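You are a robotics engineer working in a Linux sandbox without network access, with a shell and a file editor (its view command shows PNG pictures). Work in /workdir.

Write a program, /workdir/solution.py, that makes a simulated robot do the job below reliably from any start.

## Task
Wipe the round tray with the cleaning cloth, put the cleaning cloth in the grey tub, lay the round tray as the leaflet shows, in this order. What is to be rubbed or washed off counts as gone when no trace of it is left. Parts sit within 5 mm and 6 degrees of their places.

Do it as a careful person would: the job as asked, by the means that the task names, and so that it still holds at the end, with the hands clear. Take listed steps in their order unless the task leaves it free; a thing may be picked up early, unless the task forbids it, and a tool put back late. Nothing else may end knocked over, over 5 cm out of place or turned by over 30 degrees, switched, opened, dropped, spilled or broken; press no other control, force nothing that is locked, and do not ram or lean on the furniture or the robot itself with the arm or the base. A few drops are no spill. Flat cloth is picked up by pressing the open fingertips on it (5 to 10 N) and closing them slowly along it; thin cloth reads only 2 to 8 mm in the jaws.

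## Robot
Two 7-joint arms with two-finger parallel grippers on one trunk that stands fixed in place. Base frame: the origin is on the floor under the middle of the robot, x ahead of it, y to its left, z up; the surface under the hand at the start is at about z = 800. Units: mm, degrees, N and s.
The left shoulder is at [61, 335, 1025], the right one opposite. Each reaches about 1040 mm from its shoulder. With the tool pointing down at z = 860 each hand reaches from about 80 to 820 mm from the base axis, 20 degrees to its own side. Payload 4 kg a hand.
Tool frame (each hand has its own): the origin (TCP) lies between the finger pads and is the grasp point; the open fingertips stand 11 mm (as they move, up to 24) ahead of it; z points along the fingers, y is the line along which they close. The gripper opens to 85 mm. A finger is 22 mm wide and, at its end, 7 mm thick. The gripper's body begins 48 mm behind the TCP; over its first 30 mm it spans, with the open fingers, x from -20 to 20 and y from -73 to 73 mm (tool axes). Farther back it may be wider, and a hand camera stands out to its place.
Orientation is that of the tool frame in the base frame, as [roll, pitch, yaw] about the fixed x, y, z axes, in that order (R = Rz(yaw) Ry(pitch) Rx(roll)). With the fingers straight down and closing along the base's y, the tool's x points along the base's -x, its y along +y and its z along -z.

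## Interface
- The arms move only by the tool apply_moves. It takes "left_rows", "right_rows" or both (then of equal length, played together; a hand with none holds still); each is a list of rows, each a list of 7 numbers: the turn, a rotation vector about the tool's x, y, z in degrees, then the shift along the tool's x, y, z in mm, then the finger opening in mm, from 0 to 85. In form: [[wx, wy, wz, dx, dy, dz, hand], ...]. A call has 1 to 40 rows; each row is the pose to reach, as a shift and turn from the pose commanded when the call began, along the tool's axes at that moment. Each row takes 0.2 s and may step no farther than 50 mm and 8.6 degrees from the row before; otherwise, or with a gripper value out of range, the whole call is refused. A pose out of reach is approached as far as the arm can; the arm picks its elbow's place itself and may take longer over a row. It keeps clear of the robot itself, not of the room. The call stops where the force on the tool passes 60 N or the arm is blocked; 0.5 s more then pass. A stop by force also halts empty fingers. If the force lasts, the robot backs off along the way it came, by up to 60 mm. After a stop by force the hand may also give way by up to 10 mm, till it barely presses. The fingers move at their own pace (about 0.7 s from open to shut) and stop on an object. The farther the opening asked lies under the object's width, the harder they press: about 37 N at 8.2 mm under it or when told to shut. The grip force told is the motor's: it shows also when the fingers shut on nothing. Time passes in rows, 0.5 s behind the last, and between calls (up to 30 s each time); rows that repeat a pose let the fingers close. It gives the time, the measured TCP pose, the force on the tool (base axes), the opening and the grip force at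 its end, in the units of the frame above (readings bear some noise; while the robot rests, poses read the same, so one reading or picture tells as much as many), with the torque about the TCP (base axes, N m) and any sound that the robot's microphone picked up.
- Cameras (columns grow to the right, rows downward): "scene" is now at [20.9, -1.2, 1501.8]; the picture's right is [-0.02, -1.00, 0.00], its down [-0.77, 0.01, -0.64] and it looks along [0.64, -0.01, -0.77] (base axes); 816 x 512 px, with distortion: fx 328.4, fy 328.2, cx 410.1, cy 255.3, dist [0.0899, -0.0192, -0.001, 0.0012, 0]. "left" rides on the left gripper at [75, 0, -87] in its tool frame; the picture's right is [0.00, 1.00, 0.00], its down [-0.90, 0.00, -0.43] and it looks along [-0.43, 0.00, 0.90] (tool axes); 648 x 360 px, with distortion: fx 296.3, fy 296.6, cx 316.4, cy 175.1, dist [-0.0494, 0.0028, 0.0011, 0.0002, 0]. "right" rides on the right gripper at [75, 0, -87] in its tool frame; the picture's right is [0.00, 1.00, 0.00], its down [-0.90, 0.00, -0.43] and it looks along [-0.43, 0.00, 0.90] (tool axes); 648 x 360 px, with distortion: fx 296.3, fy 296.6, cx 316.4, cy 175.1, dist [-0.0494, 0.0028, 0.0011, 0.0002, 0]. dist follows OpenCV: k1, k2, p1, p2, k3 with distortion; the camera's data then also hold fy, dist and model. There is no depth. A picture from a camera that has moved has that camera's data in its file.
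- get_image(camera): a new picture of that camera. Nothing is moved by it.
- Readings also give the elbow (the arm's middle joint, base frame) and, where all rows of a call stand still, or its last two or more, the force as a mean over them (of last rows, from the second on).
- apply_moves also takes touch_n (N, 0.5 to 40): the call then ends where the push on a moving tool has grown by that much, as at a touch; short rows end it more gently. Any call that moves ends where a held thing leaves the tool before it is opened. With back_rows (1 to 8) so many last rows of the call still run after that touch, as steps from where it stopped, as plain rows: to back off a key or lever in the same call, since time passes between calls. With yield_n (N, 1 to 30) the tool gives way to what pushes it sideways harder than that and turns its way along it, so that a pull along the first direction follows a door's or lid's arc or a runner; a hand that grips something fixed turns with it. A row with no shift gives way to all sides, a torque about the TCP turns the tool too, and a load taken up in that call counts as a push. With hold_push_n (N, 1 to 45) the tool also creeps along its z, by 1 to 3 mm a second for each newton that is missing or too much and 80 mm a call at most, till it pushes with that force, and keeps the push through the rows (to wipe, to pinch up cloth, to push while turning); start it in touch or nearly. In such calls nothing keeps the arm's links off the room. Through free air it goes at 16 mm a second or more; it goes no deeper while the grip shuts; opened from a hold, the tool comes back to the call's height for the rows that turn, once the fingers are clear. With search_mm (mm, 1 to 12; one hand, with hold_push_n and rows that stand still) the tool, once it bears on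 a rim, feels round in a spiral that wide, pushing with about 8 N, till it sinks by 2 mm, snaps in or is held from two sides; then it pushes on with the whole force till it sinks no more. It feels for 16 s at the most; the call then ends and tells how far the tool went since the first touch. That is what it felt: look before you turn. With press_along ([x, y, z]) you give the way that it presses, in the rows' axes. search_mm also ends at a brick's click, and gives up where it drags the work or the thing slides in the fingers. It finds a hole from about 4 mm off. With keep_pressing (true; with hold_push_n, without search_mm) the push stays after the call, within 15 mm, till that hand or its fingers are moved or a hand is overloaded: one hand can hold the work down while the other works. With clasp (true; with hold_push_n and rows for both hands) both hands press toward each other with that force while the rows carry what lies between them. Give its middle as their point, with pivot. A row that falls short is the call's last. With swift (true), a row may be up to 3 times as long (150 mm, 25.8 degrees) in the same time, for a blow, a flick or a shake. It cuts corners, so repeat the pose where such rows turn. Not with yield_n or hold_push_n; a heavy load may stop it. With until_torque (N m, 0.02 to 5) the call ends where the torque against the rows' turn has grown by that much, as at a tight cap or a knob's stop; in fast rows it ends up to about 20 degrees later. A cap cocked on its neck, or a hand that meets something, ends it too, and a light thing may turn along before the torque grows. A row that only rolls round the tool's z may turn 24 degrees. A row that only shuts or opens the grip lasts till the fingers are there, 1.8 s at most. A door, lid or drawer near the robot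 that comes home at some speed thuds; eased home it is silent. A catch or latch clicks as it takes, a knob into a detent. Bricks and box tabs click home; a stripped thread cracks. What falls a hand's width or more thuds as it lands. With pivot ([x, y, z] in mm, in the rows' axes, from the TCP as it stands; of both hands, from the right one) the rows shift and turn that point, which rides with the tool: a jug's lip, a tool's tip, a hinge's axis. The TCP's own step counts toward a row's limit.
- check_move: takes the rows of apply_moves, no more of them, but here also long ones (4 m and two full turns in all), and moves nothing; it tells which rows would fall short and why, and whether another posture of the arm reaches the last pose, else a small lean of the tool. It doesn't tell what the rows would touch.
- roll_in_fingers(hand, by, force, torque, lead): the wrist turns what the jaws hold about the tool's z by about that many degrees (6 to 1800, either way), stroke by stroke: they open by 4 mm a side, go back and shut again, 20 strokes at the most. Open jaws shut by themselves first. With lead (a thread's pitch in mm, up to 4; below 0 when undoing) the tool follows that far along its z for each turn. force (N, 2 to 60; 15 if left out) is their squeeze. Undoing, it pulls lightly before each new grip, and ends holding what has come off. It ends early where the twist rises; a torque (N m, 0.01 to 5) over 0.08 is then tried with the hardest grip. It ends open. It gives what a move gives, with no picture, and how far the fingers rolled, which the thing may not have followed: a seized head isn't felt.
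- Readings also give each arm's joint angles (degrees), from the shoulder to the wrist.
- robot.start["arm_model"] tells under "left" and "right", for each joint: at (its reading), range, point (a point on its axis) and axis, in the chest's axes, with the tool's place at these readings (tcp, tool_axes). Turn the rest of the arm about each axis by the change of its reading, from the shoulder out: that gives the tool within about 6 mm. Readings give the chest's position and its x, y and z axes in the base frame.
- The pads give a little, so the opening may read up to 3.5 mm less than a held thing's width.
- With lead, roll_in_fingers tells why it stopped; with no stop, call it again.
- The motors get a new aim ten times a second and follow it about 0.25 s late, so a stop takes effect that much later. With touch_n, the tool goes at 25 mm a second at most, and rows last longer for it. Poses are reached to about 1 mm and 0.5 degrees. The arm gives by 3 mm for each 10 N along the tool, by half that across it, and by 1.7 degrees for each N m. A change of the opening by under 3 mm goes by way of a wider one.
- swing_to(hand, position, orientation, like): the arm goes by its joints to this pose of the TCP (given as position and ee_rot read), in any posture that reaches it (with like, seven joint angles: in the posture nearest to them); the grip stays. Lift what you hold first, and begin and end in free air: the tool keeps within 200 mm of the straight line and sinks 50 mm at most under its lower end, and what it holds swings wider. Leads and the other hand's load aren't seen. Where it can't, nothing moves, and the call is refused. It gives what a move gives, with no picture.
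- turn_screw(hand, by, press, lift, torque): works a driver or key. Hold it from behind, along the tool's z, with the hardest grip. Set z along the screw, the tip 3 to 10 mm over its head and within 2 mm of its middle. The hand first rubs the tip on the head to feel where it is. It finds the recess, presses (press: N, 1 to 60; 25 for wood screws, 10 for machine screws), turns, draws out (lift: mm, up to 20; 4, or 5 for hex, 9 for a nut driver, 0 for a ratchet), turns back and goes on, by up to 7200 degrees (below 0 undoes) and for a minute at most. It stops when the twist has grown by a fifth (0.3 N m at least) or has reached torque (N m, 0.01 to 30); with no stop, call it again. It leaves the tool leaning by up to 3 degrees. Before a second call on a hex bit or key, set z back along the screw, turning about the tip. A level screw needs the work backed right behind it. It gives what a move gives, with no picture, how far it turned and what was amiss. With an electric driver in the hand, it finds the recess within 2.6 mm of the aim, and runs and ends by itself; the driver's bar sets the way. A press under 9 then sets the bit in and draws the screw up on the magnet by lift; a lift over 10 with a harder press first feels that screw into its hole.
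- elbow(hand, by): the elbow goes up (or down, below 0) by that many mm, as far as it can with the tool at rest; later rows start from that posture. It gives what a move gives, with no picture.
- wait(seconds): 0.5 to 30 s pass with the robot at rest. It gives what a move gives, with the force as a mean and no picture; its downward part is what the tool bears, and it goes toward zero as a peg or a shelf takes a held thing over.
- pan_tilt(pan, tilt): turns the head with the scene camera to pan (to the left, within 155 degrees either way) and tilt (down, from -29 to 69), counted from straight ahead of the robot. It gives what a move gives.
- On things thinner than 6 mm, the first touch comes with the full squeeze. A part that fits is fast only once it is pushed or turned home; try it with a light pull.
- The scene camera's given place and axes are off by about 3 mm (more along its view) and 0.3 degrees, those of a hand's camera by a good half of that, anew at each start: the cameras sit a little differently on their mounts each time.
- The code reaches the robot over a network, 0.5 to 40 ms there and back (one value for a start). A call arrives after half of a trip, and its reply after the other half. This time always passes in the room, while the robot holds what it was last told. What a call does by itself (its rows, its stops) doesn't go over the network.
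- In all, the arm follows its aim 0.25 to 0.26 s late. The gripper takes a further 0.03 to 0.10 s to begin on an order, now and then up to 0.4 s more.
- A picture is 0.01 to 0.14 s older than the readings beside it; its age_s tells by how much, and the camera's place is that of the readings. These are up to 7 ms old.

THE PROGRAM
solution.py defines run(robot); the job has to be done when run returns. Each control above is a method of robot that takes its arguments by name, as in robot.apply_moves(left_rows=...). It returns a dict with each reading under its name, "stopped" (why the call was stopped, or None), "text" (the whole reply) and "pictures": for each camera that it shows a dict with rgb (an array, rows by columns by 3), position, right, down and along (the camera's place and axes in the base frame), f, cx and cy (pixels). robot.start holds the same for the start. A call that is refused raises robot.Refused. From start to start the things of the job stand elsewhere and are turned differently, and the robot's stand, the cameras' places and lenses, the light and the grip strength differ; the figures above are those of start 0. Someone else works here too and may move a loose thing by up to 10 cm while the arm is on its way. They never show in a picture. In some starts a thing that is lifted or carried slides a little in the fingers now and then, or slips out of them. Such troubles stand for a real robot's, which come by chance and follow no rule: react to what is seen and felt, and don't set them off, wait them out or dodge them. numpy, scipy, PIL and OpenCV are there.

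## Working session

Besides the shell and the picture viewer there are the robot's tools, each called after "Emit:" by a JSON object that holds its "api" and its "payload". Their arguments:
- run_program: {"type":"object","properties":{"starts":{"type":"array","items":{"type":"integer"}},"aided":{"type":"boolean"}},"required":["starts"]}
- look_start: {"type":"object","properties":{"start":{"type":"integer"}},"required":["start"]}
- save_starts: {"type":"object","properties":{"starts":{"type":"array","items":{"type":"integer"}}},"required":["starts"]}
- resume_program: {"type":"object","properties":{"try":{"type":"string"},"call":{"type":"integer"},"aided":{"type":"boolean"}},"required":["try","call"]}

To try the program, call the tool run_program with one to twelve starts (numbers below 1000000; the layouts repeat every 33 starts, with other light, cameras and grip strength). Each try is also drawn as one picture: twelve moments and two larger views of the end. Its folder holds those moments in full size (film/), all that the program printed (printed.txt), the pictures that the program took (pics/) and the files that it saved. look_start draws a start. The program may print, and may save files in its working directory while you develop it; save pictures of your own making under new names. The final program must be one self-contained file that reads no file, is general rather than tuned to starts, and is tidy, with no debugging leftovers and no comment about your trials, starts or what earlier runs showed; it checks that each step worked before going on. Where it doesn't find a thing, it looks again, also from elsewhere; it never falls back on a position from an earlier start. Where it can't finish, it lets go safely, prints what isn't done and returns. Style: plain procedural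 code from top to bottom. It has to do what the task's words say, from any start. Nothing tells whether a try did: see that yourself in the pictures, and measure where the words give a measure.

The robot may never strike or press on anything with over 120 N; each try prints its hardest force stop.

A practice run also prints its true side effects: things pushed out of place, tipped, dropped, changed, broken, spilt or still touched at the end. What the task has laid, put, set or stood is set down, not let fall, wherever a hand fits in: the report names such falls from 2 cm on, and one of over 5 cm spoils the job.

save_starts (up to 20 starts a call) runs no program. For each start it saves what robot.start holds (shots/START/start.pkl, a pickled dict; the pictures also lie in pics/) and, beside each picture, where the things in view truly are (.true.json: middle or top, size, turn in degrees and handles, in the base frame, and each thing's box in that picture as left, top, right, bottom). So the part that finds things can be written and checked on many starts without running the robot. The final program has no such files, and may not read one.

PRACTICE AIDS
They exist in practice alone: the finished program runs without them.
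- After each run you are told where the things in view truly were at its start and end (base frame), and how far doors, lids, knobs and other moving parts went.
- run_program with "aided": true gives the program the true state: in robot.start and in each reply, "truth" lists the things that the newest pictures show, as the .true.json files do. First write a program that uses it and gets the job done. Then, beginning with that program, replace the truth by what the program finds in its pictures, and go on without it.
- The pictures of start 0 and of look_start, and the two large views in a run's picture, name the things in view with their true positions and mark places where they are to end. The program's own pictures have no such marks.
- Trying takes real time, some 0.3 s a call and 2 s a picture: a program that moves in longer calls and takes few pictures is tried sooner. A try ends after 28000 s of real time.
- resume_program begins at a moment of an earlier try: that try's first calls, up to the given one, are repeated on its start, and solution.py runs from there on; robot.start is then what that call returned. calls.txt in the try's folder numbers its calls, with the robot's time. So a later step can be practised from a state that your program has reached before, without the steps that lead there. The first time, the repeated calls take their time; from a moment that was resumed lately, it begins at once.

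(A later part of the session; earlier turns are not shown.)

```bash
cd /workdir && ls && cat build.sh && wc -l src/*.py
```

```text
base.py
build.sh
cam.py
drop.py
dropb.py
drops.py
e1.py
e2.py
e3.py
e4.py
ed.py
errs.py
exp_swing.py
fk.py
geo.py
grips.py
lay.py
leaf.py
lg.py
lib0.py
lidset.py
log.txt
m1.py
mont.py
moved.py
off.py
pics
runs
sh.py
shots
solution.py
src
src_v1
src_v2
src_v3
src_v4
src_v5
src_v6
start0
summ.py
t1.py
t10.py
t11.py
t12.py
t13.py
t14.py
t15.py
t16.py
t17.py
t18.py
t19.py
t2.py
t20.py
t21.py
t3.py
t4.py
t5.py
t6.py
t7.py
t8.py
t9.py
truth.py
v
x1.py
x2.py
#!/bin/bash
cd /workdir; cat src/[a-g]_*.py > solution.py
if [ "$1" = dev ]; then echo '_WRAP="confirm follow look_closely measure_tray inspect_tray survey calibrate find_cloth cloth_points plan_pinch count_specks plan_next pick_up held_part set_down put_back measure_freely find_again all_there transfer"' >> solution.py; cat src/z_dev.py >> solution.py; [ -n "$2" ] && cat $2 >> solution.py; fi
python -c "import ast;ast.parse(open('solution.py').read())" && wc -l solution.py
   67 src/a_head.py
  299 src/b_see.py
  147 src/c_move.py
  226 src/d_plan.py
  260 src/e_find.py
  156 src/f_wipe.py
  218 src/g_lay.py
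   67 src/z_dev.py
 1440 total
```

```bash
cd /workdir && cat src/a_head.py src/b_see.py
```

```text
"""Wipe the round tray, put the cloth in the grey tub and lay the tray as the leaflet shows."""
from itertools import product

import cv2
import numpy as np
from scipy import fft
from scipy.ndimage import map_coordinates
from scipy.sparse import csgraph, csr_matrix
from scipy.spatial import cKDTree
from scipy.spatial.transform import Rotation

UP = np.array([0.0, 0.0, 1.0])
COUNTER = 800.0
CAMERA = np.array([75.0, 0.0, -87.0])
SHOULDER = {"left": np.array([61.0, 335.0, 1025.0]), "right": np.array([61.0, -335.0, 1025.0])}

# Weights on log(R, G, B): an edge counts where this mix falls from the inside to the outside.
# Glare on the steel can outshine the white parts, so a CONTRAST edge counts either way.
DARK, CONTRAST = (-0.33, -0.33, -0.33), (0.33, 0.33, 0.33)
TEAL, NOT_TEAL = (-2.0, 1.3, 0.7), (2.0, -1.3, -0.7)
LEMON, GOLD = (-1.4, 2.3, -0.8), (0.3, 0.7, -1.0)
RED, BLUE, PINK = (2.4, -2.0, -0.3), (-1.0, -0.2, 1.2), (1.0, -1.6, 0.6)
FAINT, CLEAR = 0.35, 0.55

# Half length, half width, corner radius and height of each kind of thing.
SHAPE = {
    "tray": (151, 151, 151, 30), "steel": (185, 100, 12, 14), "tub": (105, 75, 14, 55),
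    "coaster": (31.3, 31.3, 31.3, 11.3), "beaker": (28.8, 28.8, 28.8, 88), "jar": (27, 27, 27, 60),
    "lid": (27, 27, 27, 31), "dish": (40, 28, 7, 12.7), "soap": (30, 20, 3, 22),
}
BEAKER_TAPER = 4.3
# The edges that a thing shows: inset from its outline, height over its foot, colour.
EDGES = {
    "tray": [(1.5, 29, DARK)],
    "steel": [(0, 13, BLUE)],
    "tub": [(0, 55, BLUE), (3.5, 55, DARK)],
    "coaster": [(0.2, 11, CONTRAST), (3.6, 11, DARK)],
    "beaker": [(0, 88, TEAL), (3, 88, NOT_TEAL)],
    "jar": [(0, 60, CONTRAST), (3.5, 60, DARK)],
    "lid": [(-0.2, 10.5, RED), (19, 30, GOLD)],
    "dish": [(0, 12.7, CONTRAST), (4, 12.7, DARK)],
    "soap": [(0.2, 19.5, LEMON)],
}
# Ways to grip a part: offset along the closing line, that line's direction in the part's frame, width,
# height of the contact and of the fingertips. The narrow ones pinch a wall.
GRIPS = {
    "coaster": [(0, None, 62.6, 7, 2), (28.5, None, 5.5, 9, 5.7), (-28.5, None, 5.5, 9, 5.7)],
    "beaker": [(0, None, 57.6, 84, 62)],
    "jar": [(0, None, 54, 45, 26)],
    "lid": [(0, None, 17.7, 23, 13)],
    "soap": [(0, 90, 40, 17, 11), (0, 0, 60, 17, 11)],
    "dish": [(0, 90, 56, 8, 2), (38, 0, 4, 9, 5.7), (-38, 0, 4, 9, 5.7), (26, 90, 4, 9, 5.7), (-26, 90, 4, 9, 5.7)],
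}
FALLEN_GRIPS = [(0, None, 55.5, 62, 49), (0, None, 53.5, 44, 31), (0, None, 56.5, 76, 63), (0, None, 52, 26, 13)]
# The leaflet's plan, stage by stage: kind and place from the round tray's middle.
LEAFLET = [
    [("jar", -50, -55), ("coaster", 50, -46), ("coaster", 50, 46), ("dish", -50, 40)],
    [("lid", -50, -55), ("beaker", 50, -46), ("beaker", 50, 46), ("soap", -50, 40)],
]
LEAFLET_YAW = -90.0
# What a part rests on when it is laid, and how far over that thing's foot.
RESTS_ON = {"lid": "jar", "soap": "dish", "beaker": "coaster"}
SEAT = {"lid": 52.7, "soap": 5.0, "beaker": 5.0}
PARTS = ["lid", "soap", "beaker", "beaker", "dish", "jar", "coaster", "coaster"]
FLOOR = {"tray": 5.0, "steel": 4.0, "tub": 4.0}
TRAVEL = 940.0
PARK = {"left": np.array([330.0, 640.0, 1120.0, 0.0, 18.0]), "right": np.array([470.0, -470.0, 1080.0, -15.0, 0.0])}


# ---------------------------------------------------------------- geometry

def about_z(yaw):
    return Rotation.from_euler("z", yaw, degrees=True).as_matrix()


def wrap(angle, period=360.0):
    return (angle + period / 2) % period - period / 2


def is_round(kind):
    return SHAPE[kind][0] == SHAPE[kind][2]


def thing(kind, foot, yaw=0.0, lean=(0, 0, 0)):
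    """The foot is the middle of a thing's underside, its lean a rotation vector; an upset thing leans or is perched."""
    return dict(kind=kind, foot=np.array(foot, float), yaw=float(yaw), lean=np.array(lean, float), upset=False)


def axes_of(item):
    return Rotation.from_rotvec(item["lean"], degrees=True).as_matrix() @ about_z(item["yaw"])


def has_fallen(item):
    return item["kind"] == "beaker" and np.linalg.norm(item["lean"]) > 55


def leaning(item):
    """The heading toward which a thing leans."""
    return np.degrees(np.arctan2(-item["lean"][0], item["lean"][1]))


def on_its_side(middle, heading):
    """A beaker that lies with its mouth toward a heading."""
    beaker = thing("beaker", middle, 0, about_z(heading) @ [0, 87, 0])
    return dict(beaker, foot=middle - axes_of(beaker) @ UP * SHAPE["beaker"][3] / 2, upset=True)


def top_of(item):
    """The middle of the edge by which a thing is mainly seen."""
    return item["foot"] + axes_of(item) @ UP * EDGES[item["kind"]][0][1]


def middle_of(item):
    return (item["foot"] + top_of(item)) / 2


def outline(kind, inset=0.0, count=64):
    """Points along a thing's outline in its own frame, and their outward normals."""
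    a, b, r = SHAPE[kind][:3]
    if is_round(kind):
        t = np.linspace(0, 2 * np.pi, count, endpoint=False)
        normals = np.c_[np.cos(t), np.sin(t), 0 * t]
        return normals * (r - inset), normals
    points, normals = [], []
    for along, out, half, far in ((0, 1, a, b), (1, 0, b, a)):
        for s in np.linspace(r - half, half - r, round(count / 2 * half / (a + b))):
            for side in (-1, 1):
                normals.append(side * np.eye(3)[out])
                points.append(s * np.eye(3)[along] + (far - inset) * normals[-1])
    return np.array(points), np.array(normals)


def skin(item):
    """Points on a thing's underside and round its top."""
    edge = outline(item["kind"], count=32)[0]
    return item["foot"] + np.r_[edge, edge[::2] / 2, edge[::2] + SHAPE[item["kind"]][3] * UP] @ axes_of(item).T


def beside(item, points):
    """Level distance of points from a thing's outline, below zero inside it."""
    (a, b, r, height), middle, yaw = SHAPE[item["kind"]], item["foot"], item["yaw"]
    if has_fallen(item):
        a, r, middle, yaw = height / 2, 0, middle_of(item), leaning(item)
    q = np.abs((points - middle) @ about_z(yaw))[..., :2] - [a - r, b - r]
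    return np.linalg.norm(np.maximum(q, 0), axis=-1) + np.minimum(q.max(axis=-1), 0) - r


def apart(item, other):
    """Level distance between two things."""
    return np.linalg.norm((item["foot"] - other["foot"])[:2])


def askew(item, other):
    """The turn between two things, as far as their shape shows it."""
    return 0.0 if is_round(item["kind"]) else wrap(item["yaw"] - other["yaw"], 180)


def mismatch(item, other):
    """The shift in mm or the turn in degrees between two things, whichever is more."""
    return max(apart(item, other), abs(askew(item, other)))


def fingertip(opening):
    """How far the fingertips stand ahead of the TCP."""
    return np.interp(opening, [10, 25, 40, 55, 70, 85], [24.2, 23.8, 22.5, 20.1, 16.3, 11.0])


def finger_sections(opening):
    """Cuts through one finger from its tip back: half width, inner and outer side, z."""
    tip, inner = fingertip(opening), opening / 2
    return np.array([(11, inner, inner + 7, tip), (11, inner, inner + 13, tip - 7),
                     (14, inner, inner + 16, tip - 39), (15, inner - 3, inner + 34, tip - 45),
                     (20, 0, 68, -85)])


# ---------------------------------------------------------------- seeing

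def project(view, points):
    """Pixel columns and rows of points in the base frame."""
    q = (points - view["position"]) @ view["axes"].T
    x, y = q[..., 0] / np.maximum(q[..., 2], 1), q[..., 1] / np.maximum(q[..., 2], 1)
    k1, k2, p1, p2, k3 = view["dist"]
    r2 = np.minimum(x * x + y * y, 3)
    gain = 1 + r2 * (k1 + r2 * (k2 + r2 * k3))
    return (view["f"] * (x * gain + 2 * p1 * x * y + p2 * (r2 + 2 * x * x)) + view["cx"],
            view["fy"] * (y * gain + p1 * (r2 + 2 * y * y) + 2 * p2 * x * y) + view["cy"])


def make_view(picture, tool=None, shift=(0, 0, 0)):
    """A picture ready for matching; "free" marks the pixels that the fingers do not hide."""
    u, _, v = np.linalg.svd(np.array([picture["right"], picture["down"], picture["along"]], float))
    view = {key: picture[key] for key in ("f", "cx", "cy")}
    view.update(axes=u @ v, position=np.array(picture["position"], float) + shift,
                fy=picture.get("fy", picture["f"]), dist=picture.get("dist", [0] * 5))
    view["log"] = cv2.GaussianBlur(np.log(np.asarray(picture["rgb"], np.float32) + 20), (0, 0), 0.6)
    free = np.zeros(view["log"].shape[:2], np.uint8)
    free[3:-3, 3:-3] = 1
    if tool is not None:
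        cuts = finger_sections(tool["width"])
        for side in (-1, 1):
            for pair in (cuts[:3], cuts[2:4], [cuts[3], (18, 25, 68, -55)]):
                corners = np.array([(sx * x, side * y, z) for x, y0, y1, z in pair
                                    for y in (y0, y1) for sx in (-1, 1)])
                pixels = np.transpose(project(view, tool["at"] + corners @ tool["axes"].T))
                cv2.fillConvexPoly(free, cv2.convexHull(pixels.astype(np.int32)), 0)
        free = cv2.erode(free, np.ones((7, 7), np.uint8))
    view["free"] = free.astype(np.float32)
    return view


def mix(view, colour):
    if colour not in view:
        view[colour] = view["log"] @ np.float32(colour)
    return view[colour]


def plan_grid(middle, half, step):
    xs, ys = (np.arange(-round(h / step), round(h / step) + 1) * step for h in half)
    return np.stack(np.meshgrid(middle[0] + xs, middle[1] + ys, [0.0], indexing="ij"), -1)[:, :, 0]


def from_above(view, image, grid, z):
    """The picture as it would lie on the level plane at height z."""
    u, v = project(view, grid + z * UP)
    return cv2.remap(image, u.astype(np.float32), v.astype(np.float32), cv2.INTER_LINEAR)


def search(kind, views, middle, half, z, count=1):
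    """The places within middle +- half where the views best show a thing of this kind."""
    size = SHAPE[kind][0] if is_round(kind) else np.hypot(*SHAPE[kind][:2])
    step = 1.5 if size < 60 else 3.0
    pad = int(size / step) + 2
    grid = plan_grid(middle, np.add(half, pad * step), step)
    padded = [fft.next_fast_len(n) for n in grid.shape[:2]]
    inner = np.s_[:grid.shape[0] - 2 * pad, :grid.shape[1] - 2 * pad]

    def stencil(inset, yaw, power):
        points, normals = (p @ about_z(yaw).T for p in outline(kind, inset, 160))
        marks = np.zeros(padded, np.complex64)
        values = (-normals[:, 0] - 1j * normals[:, 1]) ** power if power else 1
        np.add.at(marks, tuple(np.round(points[:, :2] / step + pad).astype(int).T), values)
        return fft.fft2(marks).conj() / len(points) / len(EDGES[kind])

    slopes, seen = [], 0
    for view in views:
        pixel = np.linalg.norm(view["position"] - [*middle[:2], z]) / view["f"]
        slopes.append([])
        for inset, height, colour in EDGES[kind]:
            image = cv2.GaussianBlur(mix(view, colour), (0, 0), max(0.3, 0.4 * step / pixel))
            flat, free = (from_above(view, i, grid, z + height) for i in (image, view["free"]))
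            dx, dy = np.gradient(flat * np.float32(max(1, pixel / step)))
            slope = (dx + 1j * dy) / np.sqrt(dx * dx + dy * dy + 0.03 ** 2)
            slopes[-1].append(fft.fft2(free * slope ** (1 + (colour == CONTRAST)), padded))
            seen = seen + fft.ifft2(fft.fft2(free, padded) * stencil(inset, 0, 0)).real[inner]
    yaws = [0.0] if is_round(kind) else np.arange(-180, 0, np.degrees(2.5 * step / size))
    slack = cv2.getStructuringElement(cv2.MORPH_ELLIPSE, (2 * round(4.5 / step) + 1,) * 2)
    maps = []
    for yaw in yaws:
        stencils = [stencil(inset, yaw, 1 + (colour == CONTRAST)) for inset, _, colour in EDGES[kind]]
        matches = [fft.ifft2(sum(f * s for f, s in zip(fields, stencils))).real[inner] for fields in slopes]
        maps.append(sum(0.2 * m + 0.8 * cv2.dilate(m.copy(), slack) for m in matches))
    best = np.max(maps, axis=0) / np.maximum(cv2.dilate(seen, slack), 0.5 if len(views) == 1 else 1.3)
    turn, grid, found = np.argmax(maps, axis=0), grid[pad:-pad, pad:-pad], []
    for _ in range(count):
        cell = np.unravel_index(best.argmax(), best.shape)
        found.append(dict(thing(kind, grid[cell] + z * UP, yaws[turn[cell]]), score=float(best[cell])))
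        best[np.linalg.norm(grid - grid[cell], axis=2) < 25] = -1
    return found


def edges_seen(item, eyes):
    """Colour, points and outward normals of the edges that show from the eyes, in the frame of a thing's top."""
    kind = item["kind"]
    if has_fallen(item):
        facing = eyes * [1, 1, 0] / np.linalg.norm(eyes[..., :2], axis=-1, keepdims=True)
        sideways, t = np.cross(UP, facing), np.linspace(-0.9, 0.9, 16)[:, None]
        arc = facing * np.sqrt(1 - t * t) + sideways * t
        lines = [((1 - t) / 2, side * sideways, side * sideways) for side in (-1, 1)]
        lines += [(1, arc, -UP), (0, arc, UP)]
        return [(TEAL, out * (SHAPE[kind][0] - BEAKER_TAPER * depth) - UP * SHAPE[kind][3] * depth, normals)
                for depth, out, normals in lines]
    edges = []
    for inset, height, colour in EDGES[kind]:
        points, normals = outline(kind, inset, 72)
        if colour == LEMON:  # a block's outline runs along its foot on the sides that face the camera
            height = np.where(((eyes - points) * normals).sum(axis=2, keepdims=True) > 0, 3, height)
        edges.append((colour, points + (height - EDGES[kind][0][1]) * UP, normals))
    return edges


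def edge_scores(item, views, changes, gap):
    """How well the edges fit for each change (x, y, z, lean about x, lean about y, yaw) of a thing."""
    leaned = Rotation.from_rotvec(item["lean"] + changes[:, 3:] * [1, 1, 0], degrees=True)
    turns = (leaned * Rotation.from_rotvec(np.outer(item["yaw"] + changes[:, 5], UP), degrees=True)).as_matrix()
    places = top_of(item) + changes[:, None, :3]
    total, seen = 0, 0
    for view in views:
        step = gap * np.linalg.norm(view["position"] - top_of(item)) / view["f"]
        edges = edges_seen(item, (view["position"] - places) @ turns)
        for colour, points, normals in edges:
            pairs = np.reshape([-step, step], (2, 1, 1, 1)) * normals + points
            u, v = project(view, pairs @ turns.transpose(0, 2, 1) + places)
            inside, outside = map_coordinates(mix(view, colour), [v, u], order=1)
            free = map_coordinates(view["free"], [v[1], u[1]], order=1)
            fall = np.tanh((inside - outside) / 0.25)
            total = total + (np.maximum(fall, -0.6 * fall * (colour == CONTRAST)) * free).mean(axis=1)
            seen = seen + free.mean(axis=1)
    return total / np.maximum(seen, 0.3 * len(edges))


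def changed(item, change):
    """A thing after such a change, which turns it about the middle of its top."""
    result = thing(item["kind"], item["foot"], item["yaw"] + change[5], item["lean"] + [*change[3:5], 0])
    result["foot"] += top_of(item) + change[:3] - top_of(result)
    return result


def refine(item, views, spread):
    """Fit a thing's edges closely; spread gives the doubt in x, y, z, lean about x and y, and yaw."""
    spread = np.array(spread, float) * [1, 1, 1, 1, 1, not is_round(item["kind"])] + 1e-4
    random = np.random.default_rng(0)
    mean, cover = np.zeros(6), np.eye(6)
    for gap in np.geomspace(2.0, 0.9, 14):
        draws = random.multivariate_normal(mean, cover, 240)
        merit = edge_scores(item, views, draws * spread, gap) - 0.002 * (draws ** 2).sum(axis=1)
        best = draws[np.argsort(-merit)[:30]]
        cover = 0.3 * cover + 0.7 * (best - mean).T @ (best - mean) / len(best)
        mean = best.mean(axis=0)
    return dict(changed(item, mean * spread), score=float(edge_scores(item, views, mean[None] * spread, 1.2)[0]))


def fit_freely(guesses, views):
    """The best fit near any of the guesses, with height and lean left free."""
    random, starts = np.random.default_rng(0), []
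    for guess in guesses:
        changes = random.normal(size=(3000, 6)) * [3.5, 3.5, 5, 22, 22, 10 * (not is_round(guess["kind"]))]
        scores = edge_scores(guess, views, changes, 2.2)
        starts += [(scores[index], changed(guess, changes[index])) for index in np.argsort(-scores)[:2]]
    fits = [refine(start, views, (2, 2, 3.5, 7, 7, 4)) for _, start in sorted(starts, key=lambda pair: -pair[0])[:4]]
    return refine(best_of(fits), views, (1, 1, 1.5, 4, 4, 2))


def search_fallen(views, spots):
    """The best fit of a beaker on its side, about the one among the spots that is most teal in all views."""
    teal = np.full(len(spots), np.inf)
    for view in views:
        image = cv2.GaussianBlur(mix(view, TEAL) - np.median(mix(view, TEAL)), (0, 0), 4)
        shade, free = (map_coordinates(i, project(view, spots)[::-1], order=1) for i in (image, view["free"]))
        teal = np.where(free > 0.9, np.minimum(teal, shade), teal)
    middle = spots[np.nan_to_num(teal, posinf=0).argmax()]
    shifts, guesses = np.random.default_rng(0).normal(size=(500, 6)) * [13, 13, 8, 0, 0, 0], []
    for beaker in [on_its_side(middle, heading) for heading in range(0, 360, 20)]:
        scores = edge_scores(beaker, views, shifts, 5)
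        guesses.append(dict(changed(beaker, shifts[scores.argmax()]), score=scores.max()))
    index = np.argmax([guess["score"] for guess in guesses])
    return dict(fit_freely([guesses[index], guesses[index - len(guesses) // 2]], views), upset=True)


def best_of(fits):
    return max(fits, key=lambda fit: fit["score"])


def along_ray(item, view, z):
    """The thing's foot if it stands at height z and still shows at the same spot in the view."""
    ray = top_of(item) - view["position"]
    return item["foot"] + ray * (z - item["foot"][2]) / ray[2]
```

```bash
cd /workdir && cat src/c_move.py src/d_plan.py
```

```text
# ---------------------------------------------------------------- moving
# A pose is (x, y, z, heading, tilt): the heading is the side the camera is on, the tilt swings the fingers to it.

def tool_axes(pose):
    return Rotation.from_euler("xyz", pose[..., [4, 4, 3]] * [0, -1, 1] + [180, 0, 0], degrees=True).as_matrix()


def at_height(pose, z):
    return np.r_[pose[:2], z, pose[3:]]


def raised(pose, by):
    return at_height(pose, pose[2] + by)


def bearing(hand, point):
    return np.degrees(np.arctan2(point[..., 1] - SHOULDER[hand][1], point[..., 0] - SHOULDER[hand][0]))


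def in_reach(hand, pose, nearest=280):
    stretch = np.linalg.norm(pose[..., :3] - 309.5 * tool_axes(pose)[..., 2] - SHOULDER[hand], axis=-1)
    return (nearest < stretch) & (stretch < 712) & (np.abs(pose[..., 3] - bearing(hand, pose)) < 120)


def note(job, reply):
    for hand in SHOULDER:
        if hand + "_position" in reply:
            arm = job[hand]
            axes = Rotation.from_euler("xyz", reply[hand + "_ee_rot"], degrees=True).as_matrix()
            heading = arm["pose"][3] + wrap(np.degrees(np.arctan2(axes[0, 1], -axes[1, 1])) - arm["pose"][3])
            arm.update(at=np.array(reply[hand + "_position"], float), axes=axes, width=reply[hand + "_width"])
            arm["pose"] = np.r_[arm["at"], heading, np.degrees(np.arcsin(axes[2, 0]))]
    return reply.get("stopped")


def move(job, hand, stops, step=45.0, rest=0, **options):
    """Go through the stops along straight lines; gives the reason if the arm was stopped."""
    arm = job[hand]
    poses = [arm["pose"]]
    for stop in stops:
        way = stop - poses[-1]
        count = int(max(np.linalg.norm(way[:3]) / step, np.linalg.norm(way[3:]) / 7.5)) + 1
        poses += list(poses[-1] + np.outer(np.arange(1, count + 1) / count, way))
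    poses = poses[1:] + poses[-1:] * rest
    for batch in np.array_split(poses, (len(poses) + 23) // 24):
        rows = np.c_[Rotation.from_matrix(arm["axes"].T @ tool_axes(batch)).as_rotvec(degrees=True),
                     (batch[:, :3] - arm["at"]) @ arm["axes"]]
        lead = int(max(np.linalg.norm(rows[0, :3]) / 8.5, np.linalg.norm(rows[0, 3:]) / 49)) + 1
        rows = [[*row, arm["opening"]] for row in np.r_[np.outer(np.arange(1, lead) / lead, rows[0]), rows].tolist()]
        arm["pose"][3] = batch[len(batch) // 2][3]
        stopped = note(job, job["robot"].apply_moves(**{hand + "_rows": rows}, **options))
        if stopped:
            return stopped
        if np.linalg.norm(arm["pose"] - batch[-1]) > 20 and "hold_push_n" not in options:
            return "the arm fell short"
    return None


def settle(job, hand, pose):
    """Take out what error is left after a move."""
    for _ in range(2):
        error = job[hand]["pose"] - pose
        if np.abs(error[:3]).max() < 1.1 and np.abs(error[3:]).max() < 0.7 or move(job, hand, [pose], touch_n=6):
            return


def set_opening(job, hand, *openings, **options):
    rows = [[0.0] * 6 + [float(opening)] for opening in np.clip(openings, 0, 85)]
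    job[hand]["opening"] = rows[-1][6]
    return note(job, job["robot"].apply_moves(**{hand + "_rows": rows}, **options))


def let_go(job, hand, opening):
    job[hand]["load"] = None
    set_opening(job, hand, *np.linspace(job[hand]["width"], opening, 3)[1:], opening)
    move(job, hand, [raised(job[hand]["pose"], 40)], step=15)


def set_out(job, hand, pose, opening):
    """Lift an empty hand over the top of everything on the counter, with the other one out of its way."""
    arm, other = job[hand], "left" if hand == "right" else "right"
    if pose is not PARK[hand] and np.linalg.norm(job[other]["at"] - PARK[other][:3]) > 150:
        park(job, other)
    if arm["at"][2] < TRAVEL - 15:
        move(job, hand, [at_height(arm["pose"], TRAVEL)])
    arm["opening"] = float(opening)


def swing(job, hand, pose):
    """Take an empty hand to a high pose by the joints, which also brings the arm into its plain posture."""
    arm, side, ahead = job[hand], 1 if hand == "right" else -1, float(bearing(hand, pose))
    set_out(job, hand, pose, 85)
    move(job, hand, [np.r_[0.7 * arm["at"][:2] + 0.3 * pose[:2], max(arm["at"][2], 1040), arm["pose"][3:]]])
    posture = [side * ahead, 25, 0, 80, 0, 70, side * (float(pose[3]) - ahead)]
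    angles = Rotation.from_matrix(tool_axes(pose)).as_euler("xyz", degrees=True).tolist()
    try:
        reply = job["robot"].swing_to(hand=hand, position=pose[:3].tolist(), orientation=angles, like=posture)
        arm["pose"][3] = pose[3]
        note(job, reply)
    except job["robot"].Refused:
        move(job, hand, [pose])


def travel(job, hand, pose, opening=85.0):
    """Take an empty hand to a pose from above; false if it does not get there."""
    above = at_height(pose, max(pose[2], TRAVEL))
    for _ in range(2):
        set_out(job, hand, pose, opening)
        if not move(job, hand, [above], rest=1) and np.linalg.norm(job[hand]["pose"] - above) < 8:
            return pose[2] >= TRAVEL or not move(job, hand, [pose], touch_n=4)
        swing(job, hand, PARK[hand])
    return False


def park(job, hand):
    if np.linalg.norm(job[hand]["pose"] - PARK[hand]) > 10:
        swing(job, hand, PARK[hand])


def snap(job, camera):
    picture = job["robot"].get_image(camera=camera)["pictures"][camera]
    if camera == "scene":
        return make_view(picture, shift=job["scene shift"])
    arm = job[camera]
    return make_view(picture, arm, arm["axes"] @ arm["camera shift"])


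def viewpoint(hand, point, distance, turn=0.0):
    """A pose from which the hand's camera looks down on a point, with the wrist well off the shoulder if it can be."""
    stances = (20, 20), (10, 0), (0, -30), (30, 50), (40, 100), (0, -90), (50, 150)
    for nearest, (tilt, back) in product((370, 280), stances):
        pose = np.r_[point[:2], point[2] + distance, bearing(hand, point) + turn, tilt]
        pose[:3] -= tool_axes(pose) @ CAMERA + about_z(pose[3]) @ [back, 0, 0]
        pose[2] = max(pose[2], TRAVEL)
        if in_reach(hand, pose, nearest):
            return pose
    return None


def look_at(job, hand, point, distance=235.0, turn=0.0):
    for other_way in (0, 45, -45):
        pose = viewpoint(hand, point, distance, turn + other_way)
        if pose is not None and travel(job, hand, pose):
            return snap(job, hand)
    raise RuntimeError(f"the {hand} hand cannot look at {np.round(point)}")


# ---------------------------------------------------------------- planning

def hand_points(opening):
    """Points on the outside of the hand, in the tool frame."""
    cuts = finger_sections(opening)
    cuts = np.concatenate([np.linspace(a, b, n) for a, b, n in zip(cuts, cuts[1:], (2, 5, 2, 5))])
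    points = [(sx * x, side * y, z) for x, y0, y1, z in cuts for y in np.linspace(y0, y1, 3)
              for sx in (-1, -0.33, 0.33, 1) for side in (-1, 1)]
    for x0, x1, y, z in ((-20, 20, 22, -48), (-55, -20, 15, -82), (62, 97, 14, -84), (-38, 38, 38, -100),
                         (-45, 77, 50, -142), (-45, 45, 45, -190)):
        points += [(x, side * y, z) for x in np.linspace(x0, x1, 4) for side in (-1, 0, 1)]
    return np.array(points)


def gaps_to(item, points):
    """How far points are beside a thing, and how far over it; trays and the tub are hollow."""
    top = skin(item)[:, 2].max() if has_fallen(item) else item["foot"][2] + SHAPE[item["kind"]][3]
    out, over = beside(item, points), points[..., 2] - top
    if item["kind"] == "tray":
        over = over - np.minimum(out + 5, 0)
    if item["kind"] in FLOOR:
        out = np.maximum(out, -out - {"tray": 30, "steel": 5, "tub": 12}[item["kind"]])
    return out, over


def clearance(things, points):
    return min([30.0] + [np.maximum(*gaps_to(item, points)).min() for item in things])


def others(job, part, place):
    """What stands in the way at a place: all but the part itself and what it rests on there."""
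    return [job[kind] for kind in FLOOR] + [
        other for other in job["parts"] if other is not part and other is not support(job, place)]


def grip_pose(item, grip, heading, tilt):
    """The hand's pose for a grip; the tilt counts from the thing's own upright."""
    offset, _, width, contact, tips = grip
    upright, slant = axes_of(item)[:, 2], np.radians(min(abs(tilt), 45))
    pose = np.r_[item["foot"] + contact * upright, heading,
                 tilt - np.degrees(np.arctan2(upright @ about_z(heading)[:, 0], upright[2]))]
    _, across, ahead = tool_axes(pose).T
    reach = (contact - tips - 11 * np.sin(slant)) / np.cos(slant) - fingertip(width)
    pose[:3] += offset * (across - upright * (across @ upright)) + reach * ahead
    return pose


def rate_poses(job, hand, part, place, grip, heading, tilt):
    """Merit, clearance, pose and opening for the hand that holds the part at a place."""
    pose = grip_pose(place, grip, heading, tilt)
    top = max(TRAVEL, pose[2] - place["foot"][2] + COUNTER + 115)
    if not (-48 < pose[4] < 58 and in_reach(hand, pose) and in_reach(hand, at_height(pose, top))):
        return []
    if abs(tilt) > 30 and ((skin(place) - pose[:3]) @ tool_axes(pose)[:, 2]).min() < -45:
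        return []
    axes, near = tool_axes(pose), [item for item in others(job, part, place) if beside(item, pose[:3]) < 170]
    failures = sum(np.linalg.norm((pose - failed) * [1, 1, 1, 0.4, 1]) < 12 for failed in job["failed grips"])
    cost = ((heading - bearing(hand, pose)) / 80) ** 2 + 4 * failures + 40 * abs(axes[:, 1] @ axes_of(place)[:, 2])
    clear, rated = 30.0, []
    for gap in (3, 5.5, 9):
        opening = min(85.0, grip[2] + 2 * gap)
        clear = min(clear, clearance(near, pose[:3] + hand_points(opening) @ axes.T))
        if clear > 1:
            merit = min(clear, 7) + 2 * min(clear, 3) + 0.4 * min(clear, gap) + 0.03 * clear - cost
            rated.append((merit, clear, pose, opening))
    return rated


def best_pose(job, hand, part, place, grip, side, tilt, turns=(0,)):
    """The best rated way to have the part in this grip at a place, or None."""
    rated, ahead = [], bearing(hand, place["foot"])
    all_round = leaning(place) + np.arange(0, 360, 180 if has_fallen(place) else 12)
    for turned in [dict(place, yaw=place["yaw"] + turn) for turn in turns]:
        for heading in all_round if side is None else [turned["yaw"] + grip[1] + side]:
            rated += rate_poses(job, hand, part, turned, grip, ahead + wrap(heading - ahead), tilt)
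    return max(rated, key=lambda rating: rating[0], default=None)


def plan_transfer(job, hand, part, goal):
    """The best way for one hand to take a part to a goal, or None."""
    best, kind = None, part["kind"]
    if clearance(others(job, part, goal), skin(goal)) < 1:
        return None
    for grip in FALLEN_GRIPS if has_fallen(part) else GRIPS[kind]:
        pinch = grip[2] < 10
        cost = 10 * (pinch or has_fallen(goal)) + has_fallen(part) * abs(grip[3] - 50) / 8
        tilts = np.outer([-1, 1], [35, 45, 57, 72, 90, 108, 125]).flat if has_fallen(part) else (0, 8, 15, 22, 30)
        for side, tilt in product([None] if is_round(kind) else [90, -90], (0, 6) if pinch else tilts):
            take = best_pose(job, hand, part, part, grip, side, tilt)
            put = take and best_pose(job, hand, part, goal, grip, side, tilt, (0, 180) if kind == "dish" else (0,))
            if put:
                merit = take[0] + put[0] - max(abs(take[2][4]), abs(put[2][4])) / 10 - cost
                if best is None or merit > best["merit"]:
                    best = dict(merit=merit, clear=min(take[1], put[1]), hand=hand, part=part, goal=goal, grip=grip,
                                tilt=tilt, take=take[2], wide=take[3], put=put[2], loose=put[3])
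    return best


def in_basin(job, points, margin):
    """The basin is an oval to the left of the round tray."""
    offsets = (points - job["tray"]["foot"])[..., :2] - [60, 400]
    return np.linalg.norm(offsets / np.add([200, 245], margin), axis=-1) < 1


def overlap(plan):
    """How far the fingers reach down over the part, and so how far it can slide without leaving them."""
    return min(SHAPE[plan["part"]["kind"]][3] - plan["grip"][4], 36)


def plan_route(job, plan, start, end, extra):
    """Stops from one pose to over another that keep the held part low, round tall things and off the basin."""
    part, take, steel = plan["part"], plan["take"], job["steel"]["foot"]
    margin = max(14, overlap(plan) + 4) + extra
    corners = np.array([start[:2], end[:2], steel[:2] - 60, steel[:2] + [150, 130]])
    spots = plan_grid((corners.min(axis=0) + corners.max(axis=0)) / 2, np.ptp(corners, axis=0) / 2 + 12, 12)
    spots = np.r_[[start[:2], end[:2]], spots.reshape(-1, 3)[:, :2]]
    gone, left = (np.linalg.norm(spots - pose[:2], axis=1) + 0.1 for pose in (start, end))
    poses = start + np.outer(gone / (gone + left), end - start)
    poses[:, :3] = np.c_[spots, np.zeros(len(spots))]
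    held = (skin(part) - take[:3]) @ tool_axes(take)
    points = poses[:, None, :3] + np.r_[held, hand_points(plan["grip"][2])] @ tool_axes(poses).transpose(0, 2, 1)
    hang, wide = -points[..., 2].min(axis=1), np.minimum(14 + extra, 0.8 + 0.3 * np.minimum(gone, left))
    poses[:, 2] = COUNTER + FLOOR["tray"] + margin + hang
    risk = 1.0 + 50 * in_basin(job, poses[:, :3], 35) + 20 * (beside(job["tub"], poses[:, :3]) < 10)
    for item in [job[kind] for kind in FLOOR] + [other for other in job["parts"] if other is not part]:
        near = beside(item, poses[:, :3]) < 150
        out, over = gaps_to(item, points[near])
        poses[near, 2] = np.maximum(poses[near, 2], np.where(out < wide[near, None], margin - over, 0).max(axis=1))
        risk[near] += 3 * (out[:, :len(held)].min(axis=1) < 0)
    risk += ((poses[:, 2] - hang - COUNTER - margin + 14) / 25) ** 2 + 1000 * ~in_reach(plan["hand"], poses)
    a, b = cKDTree(spots).query_pairs(28, output_type="ndarray").T
    costs = (np.linalg.norm(spots[a] - spots[b], axis=1) + 2) * np.maximum(risk[a], risk[b])
    onward = csgraph.dijkstra(csr_matrix((costs, (a, b)), shape=(len(spots),) * 2), False, 1, True)[1]
    chain = [0]
    while chain[-1] != 1:
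        chain.append(onward[chain[-1]])
    stops = poses[chain]
    way = np.r_[0, np.cumsum(np.linalg.norm(np.diff(stops[:, :2], axis=0), axis=1))]
    stops[:, 2] = (stops[:, 2] - np.maximum(np.abs(way - way[:, None]) - 28, 0)).max(axis=1)
    return [*stops, at_height(end, max(end[2], stops[-1, 2]))]


def roomy_spots(job, size):
    """The roomiest spots on the steel tray for a thing of this radius."""
    steel = job["steel"]
    spots = plan_grid((0, 0), np.array(SHAPE["steel"][:2]) - size - 20, 8).reshape(-1, 3)
    spots = steel["foot"] + spots @ about_z(steel["yaw"]).T + FLOOR["steel"] * UP
    room = np.min([beside(item, spots) for item in job["parts"]] + [8 - 2 * beside(steel, spots) - size], axis=0) - size
    worth = np.where(room > 10, np.minimum(room, 45) - np.linalg.norm(spots - SHOULDER["right"], axis=1) / 40, -100)
    chosen = []
    while len(chosen) < 5 and worth.max() > -100:
        chosen.append(spots[worth.argmax()])
        worth[np.linalg.norm(spots - chosen[-1], axis=1) < 45] = -100
    return chosen


def free_places(job, part):
    """Places for setting a part down in between; a fallen beaker may also be laid down the other way round."""
    size = SHAPE[part["kind"]][0]
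    yaws = [0] if is_round(part["kind"]) else LEAFLET_YAW + np.array([0, 45, -45, 90, -90])
    places = [thing(part["kind"], spot, yaw) for spot in roomy_spots(job, size) for yaw in yaws]
    if has_fallen(part):
        places += [on_its_side(spot + (size - BEAKER_TAPER / 2) * UP, bearing("right", spot) + turn)
                   for spot in roomy_spots(job, size + 9) for turn in (90, -90, 135, -135, 55, -55)]
    return places


def plan_relay(job, part, goal=None):
    """The best way to set a part aside where the right hand can take it on to its goal, or at least stand it up."""
    best, floor = None, COUNTER + FLOOR["steel"]
    for place in free_places(job, part):
        kept = dict(part)
        part.update(place)
        upright = thing(part["kind"], np.r_[middle_of(place)[:2], floor], place["yaw"])
        onward = plan_transfer(job, "right", part, goal or upright)
        part.update(kept)
        for hand in ("right", "left") if onward else ():
            plan = plan_transfer(job, hand, part, place)
            if plan:
                plan.update(merit=plan["merit"] + onward["merit"], clear=min(plan["clear"], onward["clear"]))
                best = plan if best is None or plan["merit"] > best["merit"] else best
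        if best and best["clear"] > 6:
            break
    return best


def plan_freeing(job, part):
    """Set an upset part aside, or first the neighbours that keep the hand from it, from the tallest down."""
    near = [other for other in job["parts"] if other is not part and beside(part, other["foot"]) < 75]
    steps, plan = [], plan_relay(job, part)
    for other in sorted(near, key=lambda item: -top_of(item)[2]):
        step = plan is None and on_top(job, other) is None and plan_relay(job, other)
        if step:
            steps.append(step)
            job = dict(job, parts=[step["goal"] if item is other else item for item in job["parts"]])
            plan = plan_relay(job, part)
    return plan and (steps + [plan])[0]


def plan_next(job, goals, spare):
    """Choose the next transfer: straight to a goal if it can be, else a relay, else clear a neighbour away."""
    pairs = [(part, goal) for goal in goals for part in spare if part["kind"] == goal["kind"]]
    pairs.sort(key=lambda pair: apart(*pair) if apart(*pair) < 30 else 30)
    for part in [part for part in spare if part["upset"]] + [on_top(job, part) for part, _ in pairs]:
        plan = part and plan_freeing(job, part)
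        if plan:
            return plan
    best = None
    for relay in (False, True):
        for part, goal in pairs:
            plan = plan_relay(job, part, goal) if relay else plan_transfer(job, "right", part, goal)
            if plan and (best is None or plan["clear"] > best["clear"]):
                best = plan
                if best["clear"] > 4:
                    return best
        if best and best["clear"] > 2:
            return best
    for part, goal in pairs:
        for other in sorted(spare, key=lambda item: beside(item, part["foot"])):
            if other is not part and min(beside(other, part["foot"]), beside(other, goal["foot"])) < 80:
                plan = plan_relay(job, other)
                if plan:
                    return plan
    return best
```

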